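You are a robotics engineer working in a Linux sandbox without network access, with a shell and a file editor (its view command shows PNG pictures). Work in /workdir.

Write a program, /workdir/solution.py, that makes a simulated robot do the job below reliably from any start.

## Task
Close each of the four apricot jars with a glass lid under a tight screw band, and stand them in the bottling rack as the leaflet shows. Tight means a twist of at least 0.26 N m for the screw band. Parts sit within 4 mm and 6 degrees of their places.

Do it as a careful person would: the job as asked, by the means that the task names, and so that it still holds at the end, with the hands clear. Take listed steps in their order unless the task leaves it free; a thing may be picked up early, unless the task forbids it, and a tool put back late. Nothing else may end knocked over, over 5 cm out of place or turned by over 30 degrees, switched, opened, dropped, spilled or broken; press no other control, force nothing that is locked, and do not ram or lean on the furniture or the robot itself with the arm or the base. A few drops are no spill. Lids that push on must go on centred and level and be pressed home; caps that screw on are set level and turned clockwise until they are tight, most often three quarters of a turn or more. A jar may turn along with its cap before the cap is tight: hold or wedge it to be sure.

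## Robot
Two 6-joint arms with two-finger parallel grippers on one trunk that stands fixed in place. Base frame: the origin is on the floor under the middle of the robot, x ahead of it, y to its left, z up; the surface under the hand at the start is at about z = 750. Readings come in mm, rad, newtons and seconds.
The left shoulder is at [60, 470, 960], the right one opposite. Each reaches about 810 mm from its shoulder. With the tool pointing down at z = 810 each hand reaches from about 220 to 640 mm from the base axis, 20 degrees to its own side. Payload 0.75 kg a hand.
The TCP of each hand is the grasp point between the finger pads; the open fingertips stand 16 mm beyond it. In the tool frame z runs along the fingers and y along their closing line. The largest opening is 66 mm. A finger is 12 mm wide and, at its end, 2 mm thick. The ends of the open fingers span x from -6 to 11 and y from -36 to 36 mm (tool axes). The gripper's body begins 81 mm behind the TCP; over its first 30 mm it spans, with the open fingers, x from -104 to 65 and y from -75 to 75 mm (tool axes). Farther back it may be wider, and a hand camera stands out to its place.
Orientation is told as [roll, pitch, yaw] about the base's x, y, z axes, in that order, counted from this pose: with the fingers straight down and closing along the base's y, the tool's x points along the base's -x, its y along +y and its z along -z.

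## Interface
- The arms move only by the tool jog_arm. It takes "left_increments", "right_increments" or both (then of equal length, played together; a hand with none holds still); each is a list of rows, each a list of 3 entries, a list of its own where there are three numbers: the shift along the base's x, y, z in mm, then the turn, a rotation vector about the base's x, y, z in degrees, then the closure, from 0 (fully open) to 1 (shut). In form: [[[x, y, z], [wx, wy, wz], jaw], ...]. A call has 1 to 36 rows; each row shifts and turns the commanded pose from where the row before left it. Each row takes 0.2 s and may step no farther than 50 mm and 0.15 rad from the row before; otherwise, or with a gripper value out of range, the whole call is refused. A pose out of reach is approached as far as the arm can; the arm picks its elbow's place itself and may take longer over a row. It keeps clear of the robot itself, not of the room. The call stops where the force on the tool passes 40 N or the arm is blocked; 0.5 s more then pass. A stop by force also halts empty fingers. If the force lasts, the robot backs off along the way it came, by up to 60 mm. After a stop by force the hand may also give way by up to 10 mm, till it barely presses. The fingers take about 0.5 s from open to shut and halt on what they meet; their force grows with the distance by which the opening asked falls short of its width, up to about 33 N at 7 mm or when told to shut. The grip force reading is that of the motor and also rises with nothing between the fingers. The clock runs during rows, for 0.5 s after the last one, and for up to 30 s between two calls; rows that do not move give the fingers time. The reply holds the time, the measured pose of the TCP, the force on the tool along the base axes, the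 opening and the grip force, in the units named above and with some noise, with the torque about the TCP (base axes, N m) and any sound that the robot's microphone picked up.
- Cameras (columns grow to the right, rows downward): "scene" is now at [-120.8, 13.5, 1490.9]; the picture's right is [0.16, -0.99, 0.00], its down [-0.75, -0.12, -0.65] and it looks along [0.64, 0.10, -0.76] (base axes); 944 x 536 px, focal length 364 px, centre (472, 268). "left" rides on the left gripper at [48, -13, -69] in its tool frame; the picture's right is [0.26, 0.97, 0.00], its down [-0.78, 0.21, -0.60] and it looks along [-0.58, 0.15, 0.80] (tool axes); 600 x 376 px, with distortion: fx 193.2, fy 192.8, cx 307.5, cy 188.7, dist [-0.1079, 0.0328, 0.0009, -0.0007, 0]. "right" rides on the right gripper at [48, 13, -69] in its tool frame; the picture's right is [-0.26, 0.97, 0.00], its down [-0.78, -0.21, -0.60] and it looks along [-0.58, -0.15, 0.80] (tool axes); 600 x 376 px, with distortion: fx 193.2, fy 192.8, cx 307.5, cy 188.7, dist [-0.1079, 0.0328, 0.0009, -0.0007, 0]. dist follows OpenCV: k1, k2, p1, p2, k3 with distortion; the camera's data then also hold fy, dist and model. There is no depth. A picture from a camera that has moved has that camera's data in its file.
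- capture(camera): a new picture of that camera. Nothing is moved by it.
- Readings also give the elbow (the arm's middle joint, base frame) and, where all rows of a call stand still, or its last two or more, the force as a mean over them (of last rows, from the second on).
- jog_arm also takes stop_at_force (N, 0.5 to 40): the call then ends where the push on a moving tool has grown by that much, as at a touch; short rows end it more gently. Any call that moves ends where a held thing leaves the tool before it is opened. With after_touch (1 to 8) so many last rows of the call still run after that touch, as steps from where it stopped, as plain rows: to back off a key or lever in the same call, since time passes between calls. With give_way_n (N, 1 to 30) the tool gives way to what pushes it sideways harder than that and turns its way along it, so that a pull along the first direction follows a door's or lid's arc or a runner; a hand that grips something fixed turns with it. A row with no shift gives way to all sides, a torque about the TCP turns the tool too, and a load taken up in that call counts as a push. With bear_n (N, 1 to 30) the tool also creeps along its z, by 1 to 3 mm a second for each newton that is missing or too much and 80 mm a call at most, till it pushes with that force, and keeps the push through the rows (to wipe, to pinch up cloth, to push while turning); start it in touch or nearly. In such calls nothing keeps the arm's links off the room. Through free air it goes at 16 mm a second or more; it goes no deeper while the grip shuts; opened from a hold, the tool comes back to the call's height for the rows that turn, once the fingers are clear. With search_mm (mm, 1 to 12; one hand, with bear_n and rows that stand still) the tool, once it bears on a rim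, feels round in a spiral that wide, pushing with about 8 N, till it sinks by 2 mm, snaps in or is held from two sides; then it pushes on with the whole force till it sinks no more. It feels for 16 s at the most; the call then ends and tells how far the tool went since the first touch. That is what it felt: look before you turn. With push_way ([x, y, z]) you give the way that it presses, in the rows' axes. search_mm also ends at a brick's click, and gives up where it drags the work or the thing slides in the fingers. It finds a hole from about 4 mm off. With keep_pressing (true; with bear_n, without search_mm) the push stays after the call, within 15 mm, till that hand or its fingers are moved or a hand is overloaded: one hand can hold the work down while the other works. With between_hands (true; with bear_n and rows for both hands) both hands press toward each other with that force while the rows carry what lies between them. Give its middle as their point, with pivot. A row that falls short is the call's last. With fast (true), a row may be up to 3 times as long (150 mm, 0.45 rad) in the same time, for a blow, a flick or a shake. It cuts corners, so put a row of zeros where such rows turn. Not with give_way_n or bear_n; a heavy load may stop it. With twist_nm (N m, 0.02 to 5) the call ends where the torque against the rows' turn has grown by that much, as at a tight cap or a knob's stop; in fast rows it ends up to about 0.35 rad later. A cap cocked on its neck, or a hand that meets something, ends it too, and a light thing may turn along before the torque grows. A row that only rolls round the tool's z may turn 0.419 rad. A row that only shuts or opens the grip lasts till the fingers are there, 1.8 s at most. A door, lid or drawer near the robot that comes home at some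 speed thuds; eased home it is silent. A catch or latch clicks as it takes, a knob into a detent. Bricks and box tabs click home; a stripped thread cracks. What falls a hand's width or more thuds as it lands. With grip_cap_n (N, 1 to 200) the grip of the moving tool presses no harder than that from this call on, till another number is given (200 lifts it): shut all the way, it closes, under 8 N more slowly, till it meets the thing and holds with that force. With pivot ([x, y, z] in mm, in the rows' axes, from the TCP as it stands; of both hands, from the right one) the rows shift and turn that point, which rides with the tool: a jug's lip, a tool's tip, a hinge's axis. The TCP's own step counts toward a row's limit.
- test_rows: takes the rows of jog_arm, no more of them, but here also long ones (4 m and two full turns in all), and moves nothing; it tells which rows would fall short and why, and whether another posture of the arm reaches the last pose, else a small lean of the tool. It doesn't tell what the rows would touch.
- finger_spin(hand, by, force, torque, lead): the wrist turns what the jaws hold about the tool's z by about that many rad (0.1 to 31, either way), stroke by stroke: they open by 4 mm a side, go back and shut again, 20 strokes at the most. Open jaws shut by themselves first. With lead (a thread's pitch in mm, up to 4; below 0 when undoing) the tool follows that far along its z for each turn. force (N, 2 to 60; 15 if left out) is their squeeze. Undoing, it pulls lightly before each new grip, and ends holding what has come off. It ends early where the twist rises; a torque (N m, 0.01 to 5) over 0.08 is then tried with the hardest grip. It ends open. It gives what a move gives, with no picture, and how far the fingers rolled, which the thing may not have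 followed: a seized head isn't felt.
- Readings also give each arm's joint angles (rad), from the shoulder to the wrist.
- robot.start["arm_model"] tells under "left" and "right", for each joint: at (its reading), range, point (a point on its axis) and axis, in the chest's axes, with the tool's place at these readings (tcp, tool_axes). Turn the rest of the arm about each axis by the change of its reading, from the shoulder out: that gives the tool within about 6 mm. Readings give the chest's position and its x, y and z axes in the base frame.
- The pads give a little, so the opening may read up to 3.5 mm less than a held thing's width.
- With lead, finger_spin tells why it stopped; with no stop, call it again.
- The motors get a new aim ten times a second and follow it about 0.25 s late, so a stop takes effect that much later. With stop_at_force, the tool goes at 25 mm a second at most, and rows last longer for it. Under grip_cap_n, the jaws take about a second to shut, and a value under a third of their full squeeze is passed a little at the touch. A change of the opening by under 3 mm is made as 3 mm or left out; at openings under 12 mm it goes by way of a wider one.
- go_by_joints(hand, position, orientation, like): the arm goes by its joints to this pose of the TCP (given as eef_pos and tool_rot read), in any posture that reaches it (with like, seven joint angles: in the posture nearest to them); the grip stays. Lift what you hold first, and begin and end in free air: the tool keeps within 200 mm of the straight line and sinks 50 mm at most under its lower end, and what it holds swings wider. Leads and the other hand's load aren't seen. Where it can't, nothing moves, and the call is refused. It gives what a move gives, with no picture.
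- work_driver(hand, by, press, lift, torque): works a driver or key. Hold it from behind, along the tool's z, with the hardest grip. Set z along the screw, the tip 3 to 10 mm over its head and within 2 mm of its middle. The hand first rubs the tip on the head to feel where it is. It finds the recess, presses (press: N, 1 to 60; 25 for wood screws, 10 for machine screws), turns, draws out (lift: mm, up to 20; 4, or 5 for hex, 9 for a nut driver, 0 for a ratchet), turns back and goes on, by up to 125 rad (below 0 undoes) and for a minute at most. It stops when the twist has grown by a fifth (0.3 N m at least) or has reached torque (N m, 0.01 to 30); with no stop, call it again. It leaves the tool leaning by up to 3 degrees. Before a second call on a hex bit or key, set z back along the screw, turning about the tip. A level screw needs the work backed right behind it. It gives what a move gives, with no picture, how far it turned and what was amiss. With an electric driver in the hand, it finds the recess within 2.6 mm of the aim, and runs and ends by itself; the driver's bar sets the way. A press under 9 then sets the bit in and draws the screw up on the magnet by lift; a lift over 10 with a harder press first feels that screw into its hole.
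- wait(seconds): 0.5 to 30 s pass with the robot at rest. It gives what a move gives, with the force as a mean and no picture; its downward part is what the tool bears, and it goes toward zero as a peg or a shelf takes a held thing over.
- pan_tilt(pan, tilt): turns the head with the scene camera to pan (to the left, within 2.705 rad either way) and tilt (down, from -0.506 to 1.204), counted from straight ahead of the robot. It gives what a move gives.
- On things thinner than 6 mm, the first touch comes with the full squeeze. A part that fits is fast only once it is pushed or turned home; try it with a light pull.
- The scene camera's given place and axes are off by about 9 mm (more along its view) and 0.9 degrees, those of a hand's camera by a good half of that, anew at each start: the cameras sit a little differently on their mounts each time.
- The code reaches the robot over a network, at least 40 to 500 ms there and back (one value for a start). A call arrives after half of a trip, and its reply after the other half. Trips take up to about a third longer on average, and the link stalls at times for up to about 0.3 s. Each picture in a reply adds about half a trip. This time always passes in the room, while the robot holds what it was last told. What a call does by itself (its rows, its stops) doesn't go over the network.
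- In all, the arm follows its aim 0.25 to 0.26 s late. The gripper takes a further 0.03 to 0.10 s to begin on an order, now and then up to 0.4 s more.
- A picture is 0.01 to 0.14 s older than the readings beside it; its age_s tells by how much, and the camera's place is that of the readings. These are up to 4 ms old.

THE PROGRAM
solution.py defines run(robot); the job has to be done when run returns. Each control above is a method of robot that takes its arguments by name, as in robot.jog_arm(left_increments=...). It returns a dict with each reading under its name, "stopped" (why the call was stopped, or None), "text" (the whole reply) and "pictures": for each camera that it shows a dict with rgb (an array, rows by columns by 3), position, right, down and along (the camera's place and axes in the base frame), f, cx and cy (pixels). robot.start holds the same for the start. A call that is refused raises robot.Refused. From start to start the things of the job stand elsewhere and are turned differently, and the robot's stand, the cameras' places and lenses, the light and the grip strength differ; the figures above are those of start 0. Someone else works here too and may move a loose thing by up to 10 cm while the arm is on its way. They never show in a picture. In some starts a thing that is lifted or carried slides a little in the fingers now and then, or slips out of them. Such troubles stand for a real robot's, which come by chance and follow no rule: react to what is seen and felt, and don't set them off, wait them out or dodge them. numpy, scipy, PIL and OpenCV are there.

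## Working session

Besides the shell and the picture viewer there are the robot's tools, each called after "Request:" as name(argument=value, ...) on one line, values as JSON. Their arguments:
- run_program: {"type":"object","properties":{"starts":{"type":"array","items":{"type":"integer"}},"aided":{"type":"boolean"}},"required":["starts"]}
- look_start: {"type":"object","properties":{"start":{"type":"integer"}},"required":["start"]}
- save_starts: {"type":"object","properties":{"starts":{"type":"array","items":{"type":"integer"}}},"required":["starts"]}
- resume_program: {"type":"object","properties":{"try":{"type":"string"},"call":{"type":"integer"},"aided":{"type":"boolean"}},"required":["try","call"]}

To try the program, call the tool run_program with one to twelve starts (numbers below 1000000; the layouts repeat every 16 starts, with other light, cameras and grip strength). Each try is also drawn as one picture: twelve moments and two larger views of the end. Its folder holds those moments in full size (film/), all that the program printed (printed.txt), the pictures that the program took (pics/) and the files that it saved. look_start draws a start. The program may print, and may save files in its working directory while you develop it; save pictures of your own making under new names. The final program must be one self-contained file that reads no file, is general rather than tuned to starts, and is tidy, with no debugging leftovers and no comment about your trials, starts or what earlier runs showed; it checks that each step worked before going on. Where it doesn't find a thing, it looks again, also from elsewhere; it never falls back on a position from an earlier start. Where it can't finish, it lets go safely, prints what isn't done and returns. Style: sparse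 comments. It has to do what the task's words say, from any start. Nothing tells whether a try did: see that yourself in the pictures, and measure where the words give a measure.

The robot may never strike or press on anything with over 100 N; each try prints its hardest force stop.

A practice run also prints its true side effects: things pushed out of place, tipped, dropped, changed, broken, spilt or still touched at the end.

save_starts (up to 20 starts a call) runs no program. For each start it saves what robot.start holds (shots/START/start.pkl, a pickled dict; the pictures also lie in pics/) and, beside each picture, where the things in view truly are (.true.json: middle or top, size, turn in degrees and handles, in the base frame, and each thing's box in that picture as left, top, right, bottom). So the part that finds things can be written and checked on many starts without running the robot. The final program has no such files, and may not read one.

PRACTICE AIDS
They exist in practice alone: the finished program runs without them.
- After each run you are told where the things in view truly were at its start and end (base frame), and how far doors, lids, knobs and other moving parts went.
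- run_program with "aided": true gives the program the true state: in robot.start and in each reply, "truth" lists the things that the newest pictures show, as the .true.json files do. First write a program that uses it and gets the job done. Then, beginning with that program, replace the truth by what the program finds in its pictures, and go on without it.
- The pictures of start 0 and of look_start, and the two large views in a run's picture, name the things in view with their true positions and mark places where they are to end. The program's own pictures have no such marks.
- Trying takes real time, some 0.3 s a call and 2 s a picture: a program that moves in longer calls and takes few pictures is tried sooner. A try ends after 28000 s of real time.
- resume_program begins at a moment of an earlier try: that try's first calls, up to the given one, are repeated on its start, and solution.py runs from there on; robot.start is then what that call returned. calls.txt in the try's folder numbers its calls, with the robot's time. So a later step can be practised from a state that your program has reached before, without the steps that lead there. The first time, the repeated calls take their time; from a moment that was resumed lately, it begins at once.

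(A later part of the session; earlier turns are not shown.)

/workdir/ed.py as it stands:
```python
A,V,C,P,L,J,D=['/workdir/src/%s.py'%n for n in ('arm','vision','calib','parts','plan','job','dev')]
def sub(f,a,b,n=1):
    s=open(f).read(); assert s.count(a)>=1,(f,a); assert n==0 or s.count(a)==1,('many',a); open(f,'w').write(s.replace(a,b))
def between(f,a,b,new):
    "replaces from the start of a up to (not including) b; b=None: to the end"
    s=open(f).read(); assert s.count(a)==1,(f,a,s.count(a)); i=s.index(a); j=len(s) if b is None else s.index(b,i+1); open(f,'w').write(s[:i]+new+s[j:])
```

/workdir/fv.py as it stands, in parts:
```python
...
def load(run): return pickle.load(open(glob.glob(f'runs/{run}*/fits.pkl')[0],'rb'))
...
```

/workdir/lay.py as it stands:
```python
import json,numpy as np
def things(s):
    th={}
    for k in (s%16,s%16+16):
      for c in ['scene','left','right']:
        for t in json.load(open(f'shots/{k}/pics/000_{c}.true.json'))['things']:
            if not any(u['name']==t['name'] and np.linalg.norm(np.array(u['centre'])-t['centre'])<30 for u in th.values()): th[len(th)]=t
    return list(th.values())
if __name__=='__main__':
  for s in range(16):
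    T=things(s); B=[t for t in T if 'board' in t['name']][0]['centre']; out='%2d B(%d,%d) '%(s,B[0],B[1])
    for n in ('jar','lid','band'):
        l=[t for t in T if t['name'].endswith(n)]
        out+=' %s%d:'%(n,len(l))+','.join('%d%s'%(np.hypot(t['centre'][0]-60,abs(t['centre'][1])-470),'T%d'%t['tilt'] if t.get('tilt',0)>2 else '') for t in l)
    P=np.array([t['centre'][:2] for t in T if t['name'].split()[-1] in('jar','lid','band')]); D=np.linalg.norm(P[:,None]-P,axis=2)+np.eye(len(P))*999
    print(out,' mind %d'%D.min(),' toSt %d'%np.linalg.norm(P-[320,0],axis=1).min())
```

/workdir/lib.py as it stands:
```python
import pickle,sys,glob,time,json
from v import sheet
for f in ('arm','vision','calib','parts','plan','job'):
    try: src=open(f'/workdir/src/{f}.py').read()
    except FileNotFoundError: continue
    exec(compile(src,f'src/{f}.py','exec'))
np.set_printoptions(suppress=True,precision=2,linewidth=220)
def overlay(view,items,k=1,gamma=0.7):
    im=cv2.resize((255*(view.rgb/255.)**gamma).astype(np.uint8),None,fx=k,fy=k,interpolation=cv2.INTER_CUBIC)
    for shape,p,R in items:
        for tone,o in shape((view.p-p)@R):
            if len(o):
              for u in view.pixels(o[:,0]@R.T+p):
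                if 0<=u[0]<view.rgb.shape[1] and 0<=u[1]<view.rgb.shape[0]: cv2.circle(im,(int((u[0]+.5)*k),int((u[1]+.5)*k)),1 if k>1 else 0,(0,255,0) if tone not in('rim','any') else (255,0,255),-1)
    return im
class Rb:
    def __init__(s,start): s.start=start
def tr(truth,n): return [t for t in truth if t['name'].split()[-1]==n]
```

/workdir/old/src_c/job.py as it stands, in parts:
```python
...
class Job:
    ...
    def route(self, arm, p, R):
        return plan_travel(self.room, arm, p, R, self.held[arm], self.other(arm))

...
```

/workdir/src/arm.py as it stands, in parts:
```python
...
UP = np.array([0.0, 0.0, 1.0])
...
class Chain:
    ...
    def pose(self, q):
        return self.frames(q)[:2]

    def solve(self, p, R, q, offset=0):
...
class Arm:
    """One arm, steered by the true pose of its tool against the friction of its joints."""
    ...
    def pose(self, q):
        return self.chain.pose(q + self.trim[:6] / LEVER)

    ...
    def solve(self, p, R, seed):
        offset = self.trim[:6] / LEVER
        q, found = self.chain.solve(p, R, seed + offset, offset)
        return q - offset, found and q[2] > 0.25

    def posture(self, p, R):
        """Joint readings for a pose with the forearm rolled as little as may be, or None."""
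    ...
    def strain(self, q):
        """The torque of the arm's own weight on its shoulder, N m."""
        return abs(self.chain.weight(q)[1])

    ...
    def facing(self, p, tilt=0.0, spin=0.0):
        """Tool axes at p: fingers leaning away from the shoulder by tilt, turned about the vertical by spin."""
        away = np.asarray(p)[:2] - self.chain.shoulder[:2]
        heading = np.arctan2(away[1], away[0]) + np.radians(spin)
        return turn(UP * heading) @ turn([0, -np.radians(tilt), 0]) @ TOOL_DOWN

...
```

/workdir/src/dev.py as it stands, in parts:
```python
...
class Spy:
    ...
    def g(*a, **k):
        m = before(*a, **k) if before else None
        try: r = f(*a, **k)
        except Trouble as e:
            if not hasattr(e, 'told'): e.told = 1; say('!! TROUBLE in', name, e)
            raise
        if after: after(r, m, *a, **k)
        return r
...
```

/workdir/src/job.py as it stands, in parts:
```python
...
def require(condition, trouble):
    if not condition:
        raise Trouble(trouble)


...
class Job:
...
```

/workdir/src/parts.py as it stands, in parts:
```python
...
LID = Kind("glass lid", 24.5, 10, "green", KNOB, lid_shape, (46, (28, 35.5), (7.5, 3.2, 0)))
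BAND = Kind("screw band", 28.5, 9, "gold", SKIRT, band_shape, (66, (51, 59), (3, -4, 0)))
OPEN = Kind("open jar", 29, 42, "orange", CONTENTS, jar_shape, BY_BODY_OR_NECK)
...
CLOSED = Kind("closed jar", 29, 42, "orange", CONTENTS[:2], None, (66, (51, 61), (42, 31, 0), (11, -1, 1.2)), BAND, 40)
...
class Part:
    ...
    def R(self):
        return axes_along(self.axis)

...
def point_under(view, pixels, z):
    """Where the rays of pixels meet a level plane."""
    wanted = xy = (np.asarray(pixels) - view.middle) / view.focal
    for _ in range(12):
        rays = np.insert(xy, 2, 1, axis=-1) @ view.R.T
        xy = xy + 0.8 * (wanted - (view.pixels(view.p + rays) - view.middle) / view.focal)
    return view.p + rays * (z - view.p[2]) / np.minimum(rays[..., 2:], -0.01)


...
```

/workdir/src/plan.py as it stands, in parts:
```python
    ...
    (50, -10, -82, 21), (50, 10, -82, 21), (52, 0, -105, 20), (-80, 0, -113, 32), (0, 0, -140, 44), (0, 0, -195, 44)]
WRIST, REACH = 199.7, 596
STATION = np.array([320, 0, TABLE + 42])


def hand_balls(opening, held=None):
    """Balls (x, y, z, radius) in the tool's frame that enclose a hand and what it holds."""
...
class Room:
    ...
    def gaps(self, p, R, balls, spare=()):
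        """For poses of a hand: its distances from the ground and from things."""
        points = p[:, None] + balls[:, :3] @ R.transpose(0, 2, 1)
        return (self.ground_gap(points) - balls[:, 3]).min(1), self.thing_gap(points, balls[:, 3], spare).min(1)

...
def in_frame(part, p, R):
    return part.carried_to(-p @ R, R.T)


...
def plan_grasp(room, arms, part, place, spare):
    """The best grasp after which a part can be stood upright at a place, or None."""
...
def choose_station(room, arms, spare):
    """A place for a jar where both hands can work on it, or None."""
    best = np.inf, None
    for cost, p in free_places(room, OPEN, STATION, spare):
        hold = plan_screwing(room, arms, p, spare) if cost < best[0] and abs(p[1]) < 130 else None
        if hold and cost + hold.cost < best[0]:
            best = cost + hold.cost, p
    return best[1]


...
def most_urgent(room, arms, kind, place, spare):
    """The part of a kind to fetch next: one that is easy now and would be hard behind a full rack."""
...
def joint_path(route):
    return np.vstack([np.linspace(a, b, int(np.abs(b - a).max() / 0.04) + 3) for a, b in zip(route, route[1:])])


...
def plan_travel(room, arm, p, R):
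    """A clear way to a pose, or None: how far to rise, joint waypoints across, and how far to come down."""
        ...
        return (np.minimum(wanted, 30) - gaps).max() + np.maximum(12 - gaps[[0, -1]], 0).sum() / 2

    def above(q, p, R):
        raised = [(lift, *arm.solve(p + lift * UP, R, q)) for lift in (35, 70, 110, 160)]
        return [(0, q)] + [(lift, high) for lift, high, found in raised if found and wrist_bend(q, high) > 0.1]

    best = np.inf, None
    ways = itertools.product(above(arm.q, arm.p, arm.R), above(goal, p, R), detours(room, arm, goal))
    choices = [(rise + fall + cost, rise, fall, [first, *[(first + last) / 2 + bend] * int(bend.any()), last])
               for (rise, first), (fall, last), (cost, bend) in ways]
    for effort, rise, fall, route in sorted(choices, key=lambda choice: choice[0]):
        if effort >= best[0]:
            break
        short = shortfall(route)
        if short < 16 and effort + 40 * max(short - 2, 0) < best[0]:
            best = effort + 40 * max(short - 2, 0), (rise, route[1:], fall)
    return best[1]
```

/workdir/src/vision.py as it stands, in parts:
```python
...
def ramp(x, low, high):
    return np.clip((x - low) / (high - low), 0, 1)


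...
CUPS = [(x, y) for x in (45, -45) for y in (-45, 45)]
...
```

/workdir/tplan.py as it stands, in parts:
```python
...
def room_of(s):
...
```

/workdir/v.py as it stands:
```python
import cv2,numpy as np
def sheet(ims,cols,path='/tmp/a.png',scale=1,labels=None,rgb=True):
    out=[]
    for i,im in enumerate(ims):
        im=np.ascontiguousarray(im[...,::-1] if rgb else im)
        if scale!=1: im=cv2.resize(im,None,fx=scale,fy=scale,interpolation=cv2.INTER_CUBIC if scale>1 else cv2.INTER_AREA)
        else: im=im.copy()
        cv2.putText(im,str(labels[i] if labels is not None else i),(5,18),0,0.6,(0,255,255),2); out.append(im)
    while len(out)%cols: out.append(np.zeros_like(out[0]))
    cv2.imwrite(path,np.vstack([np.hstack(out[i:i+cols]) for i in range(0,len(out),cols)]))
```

```bash
cd /workdir; awk '$1>=500 && $1<=700' runs/053_start121/log.txt | cut -c1-200 | grep -v "^ *[0-9]* #[0-9]*   grip" | head -50; echo; awk '$1>=985 && $1<=1060' runs/053_start122/log.txt | cut -c1-200; echo; awk '$1>=580 && $1<=670' runs/053_start127/log.txt | cut -c1-220
```

```text
 500 #348   cover r off [ 3.1  3.  45.2] screw band [325.5   4.6 837.2] T5 s0.80 band err [ 3.   3.1 -0.8] T0 y35 | jar err [-0.1  0.1  0. ] T0 y-63
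 507 #352   closed in r miss [0.1 0.5 0.4] lag [ 0.3  0.2 -0.4] lean 77
 513 #357   cover l off [-2.1 -3.7 45.7] screw band [323.5   0.9 837.7] T2 s1.54 band err [-0.1 -0.6 -0.3] T0 y35 | jar err [2.  3.1 0. ] T0 y-63
 518 #360   closed in l miss [ 0.1 -0.7 -0.3] lag [ 0.6  0.7 -0.1] lean 0
 521 #362   closed in l miss [-0.1  0.9  0.7] lag [ 0.7 -0.  -0.7] lean 0
 526 #364   roll -75.8 to 96 lag -0.7 [323.9   1.6 847.5] Tz 0.06 band err [ 1.9 -0.6 -6. ] T0 y-41 jar err [ 0.9 -0.6 -1. ] T0 y-63
 534 #368   roll -75.7 to 96 lag -0.8 [324.    1.3 848. ] Tz 0.08 band err [ 0.9 -0.6 -5. ] T0 y-117 jar err [ 0.9 -0.6 -1. ] T0 y-63
 539 #371   closed in l miss [ 0.5  0.3 -1.8] lag [ 0.3 -0.3  0.8] lean 0
 544 #373   roll -75.0 to 96 lag -0.9 [324.2   0.9 845.3] Tz 0.08 band err [ 0.9 -0.6 -5. ] T0 y168 jar err [ 0.9 -0.6 -1. ] T0 y-63
 552 #377   roll -75.9 to 96 lag -0.7 [323.9  -0.4 846.5] Tz 0.07 band err [-0.1  0.4 -3. ] T0 y92 jar err [-0.1 -0.6 -1. ] T0 y-63
 560 #381   roll -75.6 to 96 lag -0.9 [323.7   0.  847.4] Tz 0.07 band err [-0.1  0.4 -2. ] T0 y16 jar err [-0.1 -0.6 -1. ] T0 y-63
 566 #384   closed in l miss [ 0.8 -1.3  2.2] lag [-0.4  0.8 -1. ] lean 0
 570 #386   roll -75.7 to 96 lag -0.8 [323.9  -0.1 848.8] Tz 0.05 band err [-0.1  0.4 -2. ] T0 y-59 jar err [-0.1  0.4 -1. ] T0 y-63
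 575 #389   closed in l miss [-0.3  0.9  0.6] lag [-0.1  0.1 -1.4] lean 0
 580 #391   roll -75.7 to 96 lag -0.9 [323.8   3.  846.6] Tz 0.07 band err [ 1.9 -1.6 -1. ] T0 y-135 jar err [ 1.9 -1.6 -1. ] T0 y-63
 587 #395    reply jog_arm stopped in row 5 (left hand): the torque grew by the amount asked; the commanded pose is n []
 587 #395   roll -21.2 to 151 lag 0.0 [324.    2.9 847.8] Tz -0.13 band err [-0.1 -0.6 -1. ] T0 y-147 jar err [-0.1 -0.6 -1. ] T0 y-63
 588 #396   roll -1.2 to 149 lag -1.8 [323.9   3.  847.9] Tz 0.16 band err [ 0.9 -0.6 -1. ] T0 y-148 jar err [ 0.9 -0.6 -1. ] T0 y-63
 590 #397   roll -2.3 to 147 lag -2.3 [323.9   3.3 847.9] Tz 0.18 band err [ 0.9 -0.6 -1. ] T0 y-150 jar err [ 0.9 -0.6 -1. ] T0 y-63
 591 #398   roll -4.1 to 143 lag -2.0 [324.3   2.9 847.8] Tz 0.12 band err [-0.1 -0.6 -1. ] T0 y-150 jar err [-0.1 -0.6 -1. ] T0 y-63
 595 #401   closed in l miss [ 0.1  1.9 -5. ] lag [-0.2 -1.4  2.6] lean 0
 598 #403    reply jog_arm stopped in row 4 (left hand): the torque grew by the amount asked; the commanded pose is n []
 598 #403   roll -10.3 to 164 lag 0.0 [323.    2.3 841.5] Tz -0.71 band err [0.9 1.4 0. ] T0 y-155 jar err [0.9 1.4 0. ] T0 y-63
 599 #404   roll 0.1 to 164 lag -3.2 [322.7   2.4 841.5] Tz 0.14 band err [0.9 1.4 0. ] T0 y-155 jar err [0.9 1.4 0. ] T0 y-63
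 601 #405   roll 0.0 to 164 lag -4.6 [322.7   2.3 841.5] Tz 0.36 band err [0.9 1.4 0. ] T0 y-155 jar err [0.9 1.4 0. ] T0 y-63
 602 #406   roll -0.4 to 164 lag -5.7 [322.9   2.3 841.6] Tz 0.64 band err [0.9 1.4 0. ] T0 y-156 jar err [0.9 1.4 0. ] T0 y-63
 608 #411   cover l off [-1.6 -1.4 39.3] screw band [321.8  -0.4 831.3] T8 s1.65 band err [-0.7  0.  -0.7] T0 y-156 | jar err [0.9 1.4 0. ] T0 y-63
 608 #411 !! TROUBLE in tighten the band is not on straight
 608 #411 hands off
 626 #422 survey J(556,0)0.0 J(323,0)1.4 j(623,245)1.3 j(406,209)1.2 b(390,295)1.6 b(620,-293)1.5 l(619,-134)1.7 l(454,-211)1.6 DOUBT racked ['0.90/0.76']
 626 #422 review
 630 #425   inspect l jar with a loose band [323.8  -2.1 792. ] T0 s1.13 jar err [ 1.2 -1.6  0. ] T0 y-63 change 3.1
 630 #426   cover l off [ 0.5 -0.6 38.4] screw band [324.3  -2.7 830.4] T5 s1.44 band err [ 1.7 -2.2 -1.6] T0 y-156 | jar err [ 1.2 -1.6  0. ] T0 y-63
 630 #426 reviewed jar with a loose band [323.8  -2.1 792. ] T0 s1.13 jar err [ 1.2 -1.6  0. ] T0 y-63
 634 #429 survey J(556,0)0.0 J(323,-2)1.1 j(623,246)1.3 j(405,209)1.2 b(620,-293)1.5 b(390,295)1.6 l(454,-211)1.7 l(619,-134)1.7  racked ['0.88/0.74']
 642 #434   cover l off [ 0.4 -2.1 45.2] screw band [324.2  -4.2 837.2] T6 s1.10 band err [ 1.6 -3.7  5.2] T0 y-156 | jar err [ 1.2 -1.6  0. ] T0 y-63
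 649 #438   closed in l miss [ 0.2 -0.4  0.5] lag [-0.3  0.   0.2] lean 77
 655 #443   cover r off [-1.4  4.8 40.4] screw band [322.8   0.5 832.4] T3 s1.48 band err [0.2 1.  0.4] T0 y-156 | jar err [ 1.6 -3.7  0. ] T0 y-63
 660 #446   closed in r miss [ 0.1 -0.1 -0.1] lag [-0.6 -0.7 -2.1] lean 0
 664 #448   closed in r miss [ 0.  -0.2 -1.1] lag [-0.6 -0.6 -1.2] lean 0
 666 #450    reply jog_arm stopped in row 3 (right hand): the torque grew by the amount asked; the commanded pose is  []
 666 #450   roll 3.1 to 97 lag 0.0 [324.1  -0.3 846.5] Tz -0.49 band err [0.2 1.  0. ] T0 y-156 jar err [0.2 1.  0. ] T0 y-63
 668 #451   roll -0.3 to 96 lag 3.4 [324.   -0.3 846.5] Tz 0.22 band err [0.2 1.  0. ] T0 y-156 jar err [0.2 1.  0. ] T0 y-63
 669 #452   roll 0.3 to 97 lag 4.2 [323.9  -0.2 846.5] Tz 0.45 band err [0.2 1.  0. ] T0 y-156 jar err [0.2 1.  0. ] T0 y-63
 675 #457   cover r off [ 0.3 -0.3 38.9] screw band [323.1   0.3 830.9] T2 s1.47 band err [ 0.5  0.8 -1.1] T0 y-156 | jar err [0.2 1.  0. ] T0 y-63
 685 #463 survey J(556,0)0.0 J(323,0)1.1 j(623,246)1.3 j(406,209)1.2 b(390,295)1.6 b(620,-293)1.5 l(619,-135)1.7 l(454,-211)1.7  racked ['0.88/0.75']
 685 #463 pick closed jar [323.1   0.3 792. ] T0 s1.13 jar err [0.5 0.8 0. ] T0 y-63
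 689 #466   inspect l closed jar [324.   -1.5 792. ] T0 s1.41 jar err [ 1.4 -1.1  0. ] T0 y-63 change 2.0
 692 #468   inspect l closed jar [324.2  -1.7 792. ] T0 s1.42 jar err [ 1.6 -1.2  0. ] T0 y-63 change 0.3
 696 #471   closed in l miss [-0.4 -0.1  0.1] lag [ 0.7 -0.3  0.6] lean 24

 986 #644   inspect l glass lid [416.7 471.9 760. ] T0 s1.24 lid err [ 1.2  1.6 -8. ] T33 y36 change 3.8
 988 #646   inspect l glass lid [418.8 472.  760. ] T0 s1.22 lid err [ 3.3  0.7 -8. ] T32 y36 change 2.1
 992 #649   closed in l miss [ 1.2 -0.2  1.8] lag [-0.1  0.7 -0.9] lean 0
 994 #650   grip l 39.0 [422.6 471.5 781. ]
 998 #653   grip l 40.3 [423.1 471.6 784.1]
1002 #656   grip l 40.3 [423.  471.5 786.8]
1005 #658 !! TROUBLE in pick the fingers missed the glass lid
1005 #658 hands off
1012 #664 survey J(554,49)0.0 J(553,139)0.0 J(464,47)0.0 j(320,2)1.1 b(661,-49)1.1 l(410,470,T28)1.2 DOUBT racked ['0.61/0.74', '0.90/0.75', '0.98/0.76']
1012 #664 review
1016 #667 !! TROUBLE in inspect the jar with a loose band is not where it was
1016 #668 !! TROUBLE in inspect the jar with a lid is not where it was
1016 #669   inspect l open jar [320.    3.2 792. ] T0 s1.47 jar err [-0.7  0.7  0. ] T0 y-90 change 0.7
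1016 #669 reviewed open jar [320.    3.2 792. ] T0 s1.47 jar err [-0.7  0.7  0. ] T0 y-90
1021 #672 survey J(554,49)0.0 J(553,139)0.0 J(464,47)0.0 j(320,3)1.5 b(661,-49)1.1 l(410,470,T29)1.2  racked ['0.60/0.72', '0.92/0.74', '0.99/0.73']
1021 #672 pick glass lid [410.7 470.1 771.1] T29 s1.17 lid err [-5.8 -5.2  4.1] T25 y36
1026 #676   inspect l glass lid [415.7 472.7 770.5] T26 s1.49 lid err [-0.7 -2.6  3.5] T25 y36 change 7.9
1029 #678   inspect l glass lid [415.7 472.6 770.1] T27 s1.38 lid err [-0.8 -2.7  3.1] T25 y36 change 0.5
1033 #681   closed in l miss [ 0.  -0.7 -0.8] lag [ 1.8 -0.1  1.1] lean 15
1035 #682   grip l 40.3 [414.4 478.1 788.3]
1040 #685   grip l 32.0 [414.3 479.7 790.8]
1041 #687   hold l w32.0 [ 7.6  0.1 21. ] [-29.9   0.9] glass lid [416.3 473.3 803.4] T27 s1.38 lid err [-0.2 -2.   2.4] T25 y36
1049 #693   hold l w32.0 [ 8.5 -0.2 18.9] [-29.9   0.9] glass lid [318.9   4.8 893.3] T0 s1.44 lid err [-1.9  2.2  0.3] T3 y-75
1049 #693   inspect l open jar [319.5   3.5 792. ] T0 s1.38 jar err [-1.3  0.9  0. ] T0 y-90 change 0.6
1056 #697   lowered l -1 miss [ 1.1 -1.   3.8] lag [-0.7  0.4 -2.7] lean 32
1059 #700   cover l off [-0.2 -0.1 46.6] glass lid [319.3   3.4 838.6] T0 s1.63 lid err [-1.5  1.9  0.6] T0 y-76 | jar err [-1.3  0.9  0. ] T0 y-90

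 585 #415 survey J(554,1)0.0 J(319,0)1.4 j(617,-291)1.3 j(602,-188)1.2 b(395,261)1.5 b(512,-311)1.6 l(517,-195)1.5 l(408,-332,T32)0.9  racked ['0.82/0.68']
 585 #415 pick closed jar [319.3  -0.7 792. ] T0 s1.36 jar err [-0.3 -1.2  0. ] T0 y-124
 589 #418   inspect l closed jar [319.1   0.6 792. ] T0 s1.27 jar err [-0.5  0.1  0. ] T0 y-124 change 1.3
 591 #420   inspect l closed jar [319.1   0.4 792. ] T0 s1.35 jar err [-0.6 -0.1 -0. ] T0 y-124 change 0.2
 596 #423   closed in l miss [0.4 0.7 0.4] lag [-0.4 -0.4 -0.7] lean 16
 598 #424   grip l 56.1 [319.5   0.5 840.3]
 599 #426   hold l w56.1 [12.5 -0.2 47.8] [-15.8   0. ] closed jar [319.2   0.1 822.7] T0 s1.13 jar err [-0.4 -1.4 -1.3] T0 y-124
 606 #431    reply jog_arm stopped in row 4 (left hand): the force on the tool passed its limit at 40 N (the readings []
 606 #431 !! TROUBLE in travel the arm was stopped
 606 #431 hands off
 607 #433   hold l w56.1 [ 7.4  0.  46.7] [-6.1 -0. ] closed jar [548.9  94.5 829.5] T4 s1.08 jar err [-0.4 -0.1  1.5] T4 y-100
 614 #438   hold l w56.1 [ 7.5 -0.  46.7] [-6.1 -0. ] closed jar [319.4 161.5 846.7] T0 s1.28 jar err [-1.   0.   0.7] T0 y-111
 618 #441   lowered l -2 miss [ 1.  -0.1  3.1] lag [-0.8 -0.9 -1.6] lean 6
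 624 #446 survey J(554,1)0.0 J(320,159)0.0 j(617,-291)1.3 j(602,-187)1.2 b(394,261)1.5 b(512,-311)1.6 l(517,-195)1.5 l(409,-332,T33)0.9 DOUBT racked ['0.83/0.70']
 624 #446 review
 628 #449   inspect l closed jar [320.6 159.9 792. ] T0 s1.21 jar err [-0.8  0.3 -0. ] T0 y-112 change 0.3
 628 #449 reviewed closed jar [320.6 159.9 792. ] T0 s1.21 jar err [-0.8  0.3 -0. ] T0 y-112
 631 #452 survey J(554,1)0.0 J(320,159)1.2 j(617,-291)1.3 j(602,-187)1.2 b(394,261)1.5 b(512,-311)1.6 l(517,-195)1.5 l(408,-332,T33)0.9  racked ['0.83/0.69']
 631 #452 pick closed jar [320.6 159.9 792. ] T0 s1.21 jar err [-0.8  0.3 -0. ] T0 y-112
 635 #455   inspect l closed jar [321.  159.5 792. ] T0 s1.33 jar err [-0.5  0.  -0. ] T0 y-112 change 0.5
 638 #457   inspect l closed jar [321.2 159.5 792. ] T0 s1.37 jar err [-0.3 -0.1 -0. ] T0 y-112 change 0.2
 643 #460   closed in l miss [0.6 0.2 0.4] lag [-0.6 -0.2 -0.4] lean 16
 644 #461   grip l 55.8 [322.  158.9 840.6]
 646 #463   hold l w55.8 [14.4 -0.1 46.6] [-15.7  -0.1] closed jar [321.4 159.7 824.5] T0 s1.18 jar err [-0.1  0.2 -0.5] T0 y-111
 652 #468   hold l w55.8 [14.   0.2 46.1] [-15.7  -0.1] closed jar [553.3  92.7 860.4] T1 s1.16 jar err [-0.1  0.1  1.4] T0 y-96
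 652 #468   rack share 0.36 [-1.3  0.9  0. ]
 658 #472   lowered l 16 miss [-1.3  0.  -2.7] lag [ 1.3 -1.5  3.1] lean 15
 659 #473   lowered l -1 miss [ 0.7 -1.   2.1] lag [ 0.8 -0.7  1.5] lean 16
 662 #476   cover l off [ 1.3 -1.1 39.2] screw band [553.5  91.4 847.2] T1 s1.49 band err [ 0.1 -0.3 -0.8] T0 y58 | jar err [-1.2  0.8  0. ] T0 y-96
 666 #479 survey J(553,2)0.0 J(552,92)0.0 j(617,-291)1.3 j(602,-187)1.2 b(395,261)1.5 b(512,-311)1.6 l(517,-195)1.6 l(409,-333,T32)0.9  racked ['0.76/0.70', '0.74/0.73']
 666 #479 pick open jar [ 617.6 -291.3  804. ] T0 s1.33 jar err [-1.  -0.8 -0. ] T0 y169
```

```bash
cd /workdir; cat mv.py; python3 mv.py 053_start127 l 423 434; python3 mv.py 053_start127 l 461 474; sed -n 426,434p runs/053_start127/calls.txt | cut -c1-400
```

```text
from lib import *
run,side,a,b=sys.argv[1],sys.argv[2],int(sys.argv[3]),int(sys.argv[4])
d=glob.glob(f'runs/{run}*')[0]; M=pickle.load(open(d+'/moves.pkl','rb'))
st=pickle.load(open(f'shots/{int(d.split("start")[1])%16}/start.pkl','rb')); arm=Arm(Rb(st),{'l':'left','r':'right'}[side])
np.set_printoptions(precision=1,suppress=True,linewidth=200)
for m in M:
    if m['side'][0]==side and a<=m['n']<=b: print(m['n'],'%.1f'%m['t'],'aim',arm.chain.pose(m['aim'])[0],'at',arm.chain.pose(m['q'])[0],'e',np.round((m['aim']-m['q'])*1000).astype(int),'q',np.round(np.degrees(m['q'])).astype(int),'w%.0f'%m['w'],'F',np.array(m['F']),'Tz',m['T'][2],'STOP'*m['stopped'])
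423 596.5 aim [315.9  -8.5 843. ] at [316.2  -6.4 840.4] e [ 4 -5  1 -5 -8  8] q [61 34 84  2 45  4] w66 F [ 1.1 -2.4  2. ] Tz -0.06 
424 598.4 aim [318.8 -11.  856.9] at [315.9  -6.4 840.3] e [ -1 -26  -8   3   1  -1] q [61 34 84  1 44  4] w56 F [ 0.  -1.4  1.1] Tz 0.04 
425 599.9 aim [319.8 -13.2 908.5] at [314.7  -5.8 872. ] e [ -1 -57 -15  -4  -2   2] q [61 32 82  2 50  3] w56 F [-1.   0.4 -7.4] Tz 0.0 
427 601.4 aim [321.8 -10.7 884. ] at [317.9  -7.  871.9] e [ -3 -15 -11  -1  -2   1] q [61 32 81  2 50  3] w56 F [-3.8  7.9 -3.9] Tz -0.03 
428 602.8 aim [ 451.     5.2 1033.5] at [ 448.9    5.9 1018.2] e [ -2 -10 -25   1   7   3] q [50 35 50  1 70  4] w56 F [-8.2  9.6 -6.3] Tz -0.01 
429 603.5 aim [ 453.2    6.1 1029.6] at [ 450.1    6.2 1015.8] e [ -5 -11 -18   4  -1  -1] q [50 36 49  1 70  4] w56 F [-7.   9.3 -6.1] Tz -0.01 
430 604.9 aim [552.2  83.1 995.4] at [549.8  83.1 978. ] e [ -3  -7 -40   1   9   4] q [38 55 17  1 91  4] w56 F [-7.8  5.2 -4.8] Tz -0.01 
431 606.2 aim [553.7  82.1 951.7] at [546.3  85.6 876.3] e [  -2 -173  109    0 -108    4] q [38 56 36  1 78  4] w56 F [-4.5  4.3 -4. ] Tz -0.03 STOP
432 607.2 aim [546.3  85.6 876.3] at [546.   85.8 876.2] e [ 0  1 -3  0  0  0] q [38 56 36  1 77  4] w56 F [-5.2  4.1 -4. ] Tz -0.01 
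434 609.3 aim [548.9  83.5 913.4] at [549.1  83.6 916.5] e [  0 -12  35   1 -26  -2] q [38 56 27  1 84  4] w56 F [-12.4   8.6  -5.8] Tz -0.02 
461 644.5 aim [324.3 149.4 850.1] at [321.1 152.6 840.9] e [ -1 -18  -6   2  -1  -5] q [ 50  14 118   2  30   2] w56 F [0.2 1.3 0. ] Tz 0.01 
462 646.0 aim [326.2 146.7 896.5] at [320.2 152.4 873.4] e [ -3 -45 -15   1   3  -2] q [ 50  10 117   2  36   2] w56 F [-1.1 -0.1 -8.5] Tz 0.03 
464 648.3 aim [325.1 147.4 929.3] at [319.5 152.3 905.7] e [ -2 -44 -17  -3   1   1] q [ 50   7 114   2  43   2] w56 F [ 0.9  0.2 -7.1] Tz -0.03 
465 649.0 aim [329.  145.6 913.1] at [323.5 149.8 906.5] e [ -5  -2 -17   3  -4  -6] q [ 50   8 112   2  44   2] w56 F [-5.2  4.5 -3.3] Tz 0.03 
466 651.4 aim [555.3  81.5 960. ] at [551.5  81.4 944.5] e [ -4 -13 -21  -1   2   6] q [38 51 32  1 80  5] w56 F [-12.3   9.7  -5.7] Tz -0.05 
467 652.7 aim [555.7  81.1 951.3] at [552.2  82.8 908.5] e [ -1 -68   2   0 -11   5] q [38 51 40  1 73  5] w56 F [ 13.6 -10.8  -3.5] Tz -0.01 
469 654.5 aim [553.1  79.6 942.7] at [551.2  83.5 900.6] e [  2 -70   8   2 -15   1] q [38 50 42  1 71  5] w56 F [ 13.5 -10.4  -3.3] Tz -0.02 
470 655.6 aim [553.7  78.4 937.3] at [552.   82.8 900.5] e [  3 -63  12   2 -19   3] q [38 50 43  1 70  5] w56 F [ 7.8 -5.6 -3.2] Tz -0.02 
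471 656.8 aim [553.5  77.9 927.5] at [550.6  83.  887.1] e [  3 -61  -6   2  -6   2] q [38 50 45  1 68  5] w56 F [12.9 -9.  -3. ] Tz 0.0 
472 658.6 aim [552.6  79.1 881.3] at [550.2  82.7 869.1] e [  2 -12 -13   1  -1   2] q [38 51 47  1 65  5] w56 F [-4.3  3.  -2. ] Tz -0.03 
473 659.7 aim [555.1  80.8 866.5] at [552.   82.  856.9] e [ -1 -11  -7  -1  -3   1] q [38 52 48  1 63  5] w56 F [ 0.6 -1.5  2.6] Tz 0.04 
474 661.1 aim [555.8  79.1 879.3] at [551.7  81.7 857.3] e [  0 -31  -6  -2  -3  -1] q [38 52 48  1 63  5] w66 F [ 4.6 -3.  -0.5] Tz 0.03 
426 600.2 s capture
427 601.4 s jog_arm
428 602.8 s go_by_joints
429 603.5 s jog_arm
430 604.9 s go_by_joints
431 606.2 s jog_arm
432 607.2 s wait
433 607.5 s capture
434 609.3 s jog_arm
```

```bash
cd /workdir; cat > t.py <<'E'
from lib import *
np.set_printoptions(precision=2,suppress=True,linewidth=200)
rows=[]
for d in sorted(glob.glob('runs/05[23]*')):
    try: M=pickle.load(open(d+'/moves.pkl','rb'))
    except Exception: continue
    if len(M)>6000: continue
    st=pickle.load(open(f'shots/{int(d.split("start")[1])%16}/start.pkl','rb')); arms={s:Arm(Rb(st),s) for s in('left','right')}
    for s,a in arms.items():
        L=[m for m in M if m['side']==s]
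        for k,m in enumerate(L):
            if m['load'] and a.strain(m['q'])>10.2 and k and np.abs(m['aim']-L[k-1]['aim']).max()>1e-6:
                sag=a.chain.pose(m['aim'])[0][2]-a.chain.pose(m['q'])[0][2]
                rows.append((d[5:],s[0],m['n'],a.strain(L[k-1]['q']),a.strain(m['q']),(m['aim']-m['q'])[1]*1000,sag,a.chain.pose(L[k-1]['q'])[0][2],a.chain.pose(m['q'])[0][2],np.degrees(L[k-1]['q'][[1,2,4]]),m['stopped']))
print(len(rows))
for r in rows:
    if r[5]<-85 or r[-1] or r[4]>10.85: print('%s %s %d str %.2f->%.2f e %.0f sag %.0f z %.0f->%.0f'%r[:9],r[9].round(),'STOP'*r[10])
E
python3 t.py
```

```text
331
052_start100 l 236 str 7.80->10.85 e -8 sag 18 z 867->919 [ 26. 102.  25.] 
052_start100 l 238 str 10.85->10.75 e -170 sag 117 z 916->902 [56. 36. 57.] STOP
052_start100 r 693 str 11.02->10.40 e -114 sag 77 z 820->821 [61. 44. 33.] 
052_start82 l 91 str 11.05->10.42 e -128 sag 83 z 831->825 [62. 38. 47.] 
052_start82 l 92 str 10.42->10.43 e -118 sag 87 z 825->834 [52. 57. 41.] 
052_start82 l 93 str 10.43->10.44 e -104 sag 76 z 834->844 [52. 54. 47.] 
052_start82 l 95 str 10.44->10.48 e -107 sag 78 z 844->881 [52. 52. 52.] 
052_start82 l 261 str 10.81->10.82 e -324 sag 137 z 925->848 [61. 17. 85.] STOP
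052_start82 l 291 str 10.69->10.49 e -249 sag 89 z 928->889 [58. 22. 85.] STOP
052_start84 l 234 str 7.85->10.94 e -17 sag 19 z 870->921 [ 26. 101.  26.] 
052_start84 l 235 str 10.94->10.95 e -69 sag 46 z 921->922 [58. 31. 59.] 
052_start84 l 236 str 10.95->10.84 e -199 sag 132 z 922->889 [58. 30. 60.] STOP
052_start84 l 239 str 10.84->10.89 e -28 sag -8 z 888->937 [56. 38. 56.] 
052_start84 l 240 str 10.89->10.92 e -90 sag 27 z 937->955 [57. 27. 63.] 
052_start84 r 687 str 11.02->10.38 e -110 sag 77 z 820->821 [62. 44. 34.] 
053_start116 r 734 str 11.09->10.40 e -114 sag 77 z 820->821 [63. 41. 35.] 
053_start117 l 411 str 10.68->10.65 e -93 sag 66 z 880->880 [53. 48. 42.] 
053_start127 l 431 str 10.47->10.61 e -173 sag 75 z 978->876 [55. 17. 91.] STOP
```

```bash
cd /workdir; sed -n 30,60p tcar.py; cat tplan.py | head -30
```

```text
        for k,dz in ((OPEN,0),(LID,46),(BAND,46)):
            sp=[jar]*(jar is not None); p=most_urgent(room,arms,k,st+UP*dz,sp)
            if not p: continue
            g=plan_grasp(room,arms,p,st+UP*dz,sp); room.parts.remove(p); carry(room,g,p,st+UP*dz,sp)
            if k is OPEN: jar=Part(CLOSED,st); room.parts.append(jar)
        if not jar: break
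        c=room.rack.p+[*cup,46]; g=plan_grasp(room,arms,jar,c,[]); room.parts.remove(jar); carry(room,g,jar,c,[]); jar.p=c; room.parts.append(jar)
for m in ST: a=np.array(ST[m]); print(m,len(a),'time,height,length,over tall,over rack,minx mean',a.mean(0),'max',a.max(0),'min x',a[:,5].min())
pickle.dump(tracks,open('/tmp/tracks.pkl','wb'))
from lib import *
from lay import things
D=pickle.load(open('runs/017_start37/cal.pkl','rb')); rb=Rb(dict(D['start'],pictures=D['first'])); arms=[Arm(rb,'left'),Arm(rb,'right')]
def room_of(s):
    T=things(s); B=np.array(tr(T,'board')[0]['centre'])+[0,0,6.]
    room=Room(Fixture(board_shape,B,LEVEL),Fixture(rack_shape,B-[15,0,0],LEVEL))
    for n,k in (('jar',OPEN),('lid',LID),('band',BAND)):
        for t in tr(T,n):
            p=np.array(t['centre']); ax=UP
            if t['tilt']>2:
                out=over_board(room.board,p)[1]; ax=turn(cross(UP,out)*np.radians(t['tilt']))@UP
                if k is OPEN and s%16==13: ax=np.array([0.05,-1.,0])*(1 if s==13 else -1)
            room.parts.append(Part(k,p,unit(ax)))
    g=plan_grid(B+[21,-514,0],120,80,20,0).reshape(-1,3); d=np.minimum(130-abs(g[:,0]-B[0]-21),90-abs(g[:,1]-B[1]+514)); g[:,2]=TABLE+np.minimum(20+1.2*d,115); room.cloth=g
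    return room
def desc(g,part):
    if not g: return 'NONE(%d,%d,T%d)'%(*part.p[:2],part.tilt)
    return '%s%.1f/p%d'%(g.arm.side[0],g.cost,np.degrees(np.arccos(np.clip(-g.R[:,2]@part.axis,-1,1))))+('T%d'%part.tilt if part.tilt>2 else '')
for s in map(int,sys.argv[1:]):
    room=room_of(s); out=''; t=time.time()
    for cup in CUPS:
        jars=[p for p in room.parts if p.kind is OPEN]
        if not jars: break
        st=choose_station(room,arms,[])
        if st is None: out+=' NO STATION'; break
        h=plan_screwing(room,arms,st,[]); out+=' | (%d,%d %s%.1f)'%(*st[:2],h.arm.side[0],h.cost); jar=None
        for k,dz in ((OPEN,0),(LID,46),(BAND,46)):
            L=[p for p in room.parts if p.kind is k]
            if not L: continue
            p=most_urgent(room,arms,k,st+UP*dz,[jar]*(jar is not None)) or L[0]; g=plan_grasp(room,arms,p,st+UP*dz,[jar]*(jar is not None)); out+=' '+desc(g,p); room.parts.remove(p)
```

```bash
cd /workdir; cat > e.py <<'E'
from ed import *
sub(L,"""    best = np.inf, None
    ways = itertools.product(""","""    def stall(high):
        \"\"\"Near full stretch the shoulder has to rise for the hand to come down, which it can't under a jar.\"\"\"
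        laden = bool(arm.held and arm.held.kind.mass)
        return STALL * laden * ramp(arm.strain(goal), 9.9, 10.3) * max(high[1] - goal[1] - 0.02, 0)

    best = np.inf, None
    ways = itertools.product(""")
sub(L,"""    choices = [(rise + fall + cost, rise, fall, [first, *[(first + last) / 2 + bend] * int(bend.any()), last])
               for (rise, first), (fall, last), (cost, bend) in ways]
""","""    choices = [(rise + fall + cost + stall(last), rise, fall,
                [first, *[(first + last) / 2 + bend] * int(bend.any()), last])
               for (rise, first), (fall, last), (cost, bend) in ways]
""")
sub(L,"WRIST, REACH = 199.7, 596\n","WRIST, REACH = 199.7, 596\nSTALL = 8000\n")
sub(J,"for _ in range(12):\n            require(arm.roll","for _ in range(18):\n            require(arm.roll")
E
python3 e.py
cat > tcl.py <<'E'
import sys; layouts=list(map(int,sys.argv[1:])); sys.argv=sys.argv[:1]
from tplan import *
import lib
arms[0].partner,arms[1].partner=arms[1],arms[0]
def setpose(a,p,R,w=66): a.q=a.posture(p,R); a.p,a.R=a.pose(a.q); a.width=w
def carry(room,g,part,place,spare):
    arm=g.arm; o=arm.partner; p=o.chain.shoulder+[250,120*o.sign,40]; setpose(o,p,o.facing(p))
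    j=Job.__new__(Job); j.room=room; arm.held=in_frame(part,g.p,g.R); setpose(arm,g.p,g.R,part.kind.widths[1]-4)
    p=g.p+32*UP; setpose(arm,p,g.R,arm.width); out=[]
    for mode in (0,8000):
        lib.STALL=mode; got=[]; j.travel=lambda arm,p,R: got.append((plan_travel(room,arm,p,R),p,R))
        try: j.carry(arm,place,spare)
        except Trouble as e: out.append(str(e)); continue
        (rise,route,fall),p,R=got[0]; first=arm.solve(arm.p+rise*UP,arm.R,arm.q)[0]; goal=arm.posture(p,R)
        path=joint_path([first]+route); P,Rs=map(np.array,zip(*map(arm.pose,path))); gaps=np.minimum(*room.gaps(P,Rs,hand_balls(arm.width,arm.held)))
        low=arm.posture(p-56*UP,R)
        out.append('r%3d f%3d n%d gap %2.0f top %3.0f sh+%4.1f,%4.1f'%(rise,fall,len(route),gaps.min(),P[:,2].max()-p[2],np.degrees(route[-1][1]-goal[1]),np.degrees(goal[1]-min(arm.posture(p-k*UP,R)[1] for k in(0,15,30,45,56)))))
    print(s,arm.side[0],place[:2].round(),'lean %2.0f strain %.2f elbow %2.0f'%(np.degrees(np.arccos(-R[2,2])),arm.strain(goal),np.degrees(goal[2])),' | '.join(out) if out[0]!=out[1] else out[0])
    arm.held=None
for s in layouts:
    room=room_of(s)
    for cup in CUPS:
        st=choose_station(room,arms,[]); jar=None
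        for k,dz in ((OPEN,0),(LID,46),(BAND,46)):
            sp=[jar]*(jar is not None); p=most_urgent(room,arms,k,st+UP*dz,sp)
            if not p: continue
            room.parts.remove(p)
            if k is OPEN: jar=Part(CLOSED,st); room.parts.append(jar)
        if not jar: break
        c=room.rack.p+[*cup,46]; g=plan_grasp(room,arms,jar,c,[]); room.parts.remove(jar); carry(room,g,jar,c,[]); jar.p=c; room.parts.append(jar)
E
(python3 tcl.py 0 1 2 3 4 5 6 7 > /tmp/a.txt 2>&1 & python3 tcl.py 8 9 10 11 12 13 14 15 > /tmp/b.txt 2>&1; wait; cat /tmp/a.txt /tmp/b.txt)
```

```text
0 r [ 550. -105.] lean 16 strain 10.11 elbow 48 r 35 f 35 n1 gap 29 top  35 sh+-0.2, 0.0
0 l [550. -15.] lean 40 strain 10.46 elbow 52 r 35 f 35 n1 gap 29 top  35 sh+-1.3, 0.0
0 r [ 460. -105.] lean  0 strain 9.64 elbow 54 r  0 f 70 n1 gap 28 top  70 sh+ 0.3, 0.0
0 r [460. -15.] lean 16 strain 10.00 elbow 51 r 35 f 35 n1 gap 31 top  35 sh+-0.4, 0.0
1 r [600. -55.] lean 40 strain 10.28 elbow 56 r 35 f 35 n1 gap 31 top  35 sh+-1.5, 0.0
1 l [600.  35.] lean 40 strain 10.54 elbow 49 r  0 f110 n1 gap 31 top 110 sh+ 2.5, 0.0 | r110 f  0 n1 gap 14 top  70 sh+ 0.0, 0.0
1 r [510. -55.] lean 16 strain 10.13 elbow 47 r  0 f 35 n1 gap 30 top  35 sh+-0.1, 0.0
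1 l [510.  35.] lean 24 strain 9.95 elbow 56 r 70 f  0 n1 gap 14 top  30 sh+ 0.0, 0.0
2 l [550.  95.] lean 16 strain 10.25 elbow 44 r 35 f 35 n1 gap 33 top  35 sh+ 0.3, 0.0
2 l [550. 185.] lean  8 strain 9.68 elbow 55 r  0 f 70 n2 gap 28 top  95 sh+-0.1, 0.0
2 l [460.  95.] lean  0 strain 9.79 elbow 50 r 35 f 35 n1 gap 32 top  35 sh+-0.2, 0.0
2 l [460. 185.] lean  0 strain 8.58 elbow 74 r  0 f 70 n2 gap 28 top  95 sh+-2.4, 0.0
3 l [550.  45.] lean 24 strain 10.44 elbow 43 r  0 f  0 n2 gap 14 top  73 sh+ 0.0, 0.0
3 l [550. 135.] lean 16 strain 9.74 elbow 57 r  0 f 70 n2 gap 28 top 101 sh+-0.6, 0.0
3 l [460.  45.] lean  8 strain 10.04 elbow 46 r 35 f 35 n1 gap 31 top  35 sh+ 0.1, 0.0
3 l [460. 135.] lean  0 strain 9.22 elbow 63 r 35 f 70 n2 gap 39 top 113 sh+-1.2, 0.0
4 l [600.  45.] lean 40 strain 10.41 elbow 53 r 35 f 35 n1 gap 32 top  35 sh+-1.4, 0.0
4 l [600. 135.] lean 24 strain 10.16 elbow 51 r  0 f 70 n2 gap 31 top 105 sh+ 0.2, 0.0
4 l [510.  45.] lean 16 strain 10.29 elbow 43 r  0 f 35 n1 gap 30 top  35 sh+ 0.5, 0.0
4 l [510. 135.] lean  8 strain 9.55 elbow 58 r  0 f 70 n2 gap 31 top  98 sh+-0.6, 0.0
5 r [600. -55.] lean 40 strain 10.28 elbow 56 r 35 f 35 n1 gap 31 top  35 sh+-1.5, 0.0
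5 l [600.  35.] lean 40 strain 10.54 elbow 49 r  0 f110 n1 gap 31 top 110 sh+ 2.5, 0.0 | r110 f  0 n1 gap 14 top  70 sh+ 0.0, 0.0
5 r [510. -55.] lean 16 strain 10.13 elbow 47 r  0 f 35 n1 gap 30 top  35 sh+-0.1, 0.0
5 l [510.  35.] lean 24 strain 9.95 elbow 56 r 70 f  0 n1 gap 14 top  30 sh+ 0.0, 0.0
6 r [ 550. -205.] lean  8 strain 9.46 elbow 60 r  0 f  0 n2 gap 14 top  62 sh+ 0.0, 0.0
6 r [ 550. -115.] lean 16 strain 10.01 elbow 51 r 35 f 35 n1 gap 32 top  35 sh+-0.4, 0.0
6 r [ 460. -205.] lean  0 strain 8.34 elbow 78 r  0 f 70 n1 gap 28 top  70 sh+-2.7, 0.0
6 r [ 460. -115.] lean  0 strain 9.50 elbow 57 r  0 f 70 n1 gap 28 top  70 sh+-0.3, 0.0
7 r [ 550. -105.] lean 16 strain 10.11 elbow 48 r 35 f 35 n1 gap 29 top  35 sh+-0.2, 0.0
7 l [550. -15.] lean 40 strain 10.46 elbow 52 r 35 f 35 n1 gap 29 top  35 sh+-1.3, 0.0
7 r [ 460. -105.] lean  0 strain 9.64 elbow 54 r  0 f 70 n1 gap 28 top  70 sh+ 0.3, 0.0
7 r [460. -15.] lean 16 strain 10.00 elbow 51 r 35 f 35 n1 gap 31 top  35 sh+-0.4, 0.0
8 r [550. -55.] lean 24 strain 10.29 elbow 47 r 35 f 35 n1 gap 30 top  35 sh+-0.3, 0.0
8 l [550.  35.] lean 32 strain 10.13 elbow 55 r110 f  0 n1 gap 14 top  70 sh+ 0.0, 0.0
8 r [460. -55.] lean  8 strain 9.87 elbow 51 r 35 f 35 n1 gap 31 top  35 sh+-0.3, 0.0
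8 l [460.  35.] lean 16 strain 9.69 elbow 58 r 70 f  0 n1 gap 14 top  30 sh+ 0.0, 0.0
9 r [550.  -5.] lean 32 strain 10.55 elbow 44 r 35 f 35 n1 gap 32 top  35 sh+-0.3, 0.0
9 l [550.  85.] lean 24 strain 9.90 elbow 57 r  0 f 70 n2 gap 28 top 103 sh+-1.0, 0.0
9 r [460.  -5.] lean 16 strain 10.16 elbow 47 r 35 f 35 n1 gap 31 top  35 sh+-0.0, 0.0
9 l [460.  85.] lean  0 strain 9.94 elbow 46 r 35 f 70 n2 gap 41 top 116 sh+ 2.9, 0.0
10 l [550.  45.] lean 24 strain 10.44 elbow 43 r  0 f  0 n2 gap 14 top  73 sh+ 0.0, 0.0
10 l [550. 135.] lean 16 strain 9.74 elbow 57 r  0 f 70 n2 gap 28 top 101 sh+-0.6, 0.0
10 l [460.  45.] lean  8 strain 10.04 elbow 46 r 35 f 35 n1 gap 31 top  35 sh+ 0.1, 0.0
10 l [460. 135.] lean  0 strain 9.22 elbow 63 r 35 f 70 n2 gap 39 top 113 sh+-1.2, 0.0
11 l [550.  45.] lean 24 strain 10.44 elbow 43 r 35 f 35 n1 gap 37 top  35 sh+ 0.2, 0.0
11 l [550. 135.] lean 16 strain 9.74 elbow 57 r  0 f 70 n2 gap 28 top 101 sh+-0.6, 0.0
11 l [460.  45.] lean  8 strain 10.04 elbow 46 r 35 f 35 n1 gap 31 top  35 sh+ 0.1, 0.0
11 l [460. 135.] lean  0 strain 9.22 elbow 63 r 35 f 70 n2 gap 39 top 113 sh+-1.2, 0.0
12 r [ 550. -105.] lean 16 strain 10.11 elbow 48 r 35 f 35 n1 gap 29 top  35 sh+-0.2, 0.0
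12 l [550. -15.] lean 40 strain 10.46 elbow 52 r 35 f 35 n1 gap 29 top  35 sh+-1.3, 0.0
12 r [ 460. -105.] lean  0 strain 9.64 elbow 54 r  0 f 70 n1 gap 28 top  70 sh+ 0.3, 0.0
12 r [460. -15.] lean 16 strain 10.00 elbow 51 r 35 f 35 n1 gap 31 top  35 sh+-0.4, 0.0
13 r [550.  -5.] lean 32 strain 10.55 elbow 44 r 35 f 35 n1 gap 32 top  35 sh+-0.3, 0.0
13 l [550.  85.] lean 24 strain 9.90 elbow 57 r  0 f 70 n2 gap 28 top 103 sh+-1.0, 0.0
13 r [460.  -5.] lean 16 strain 10.16 elbow 47 r 35 f 35 n1 gap 31 top  35 sh+-0.0, 0.0
13 l [460.  85.] lean  0 strain 9.94 elbow 46 r 35 f 70 n2 gap 41 top 116 sh+ 2.9, 0.0
14 r [600. -55.] lean 40 strain 10.28 elbow 56 r 35 f 35 n1 gap 31 top  35 sh+-1.5, 0.0
14 l [600.  35.] lean 40 strain 10.54 elbow 49 r  0 f110 n1 gap 31 top 110 sh+ 2.5, 0.0 | r110 f  0 n1 gap 14 top  70 sh+ 0.0, 0.0
14 r [510. -55.] lean 16 strain 10.13 elbow 47 r  0 f 35 n1 gap 30 top  35 sh+-0.1, 0.0
14 l [510.  35.] lean 24 strain 9.95 elbow 56 r 70 f  0 n1 gap 14 top  30 sh+ 0.0, 0.0
15 r [550.  -5.] lean 32 strain 10.55 elbow 44 r 35 f 35 n1 gap 32 top  35 sh+-0.3, 0.0
15 l [550.  85.] lean 24 strain 9.90 elbow 57 r  0 f 70 n2 gap 28 top 103 sh+-1.0, 0.0
15 r [460.  -5.] lean 16 strain 10.16 elbow 47 r 35 f 35 n1 gap 31 top  35 sh+-0.0, 0.0
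15 l [460.  85.] lean  0 strain 9.94 elbow 46 r 35 f 70 n2 gap 41 top 116 sh+ 2.9, 0.0
```

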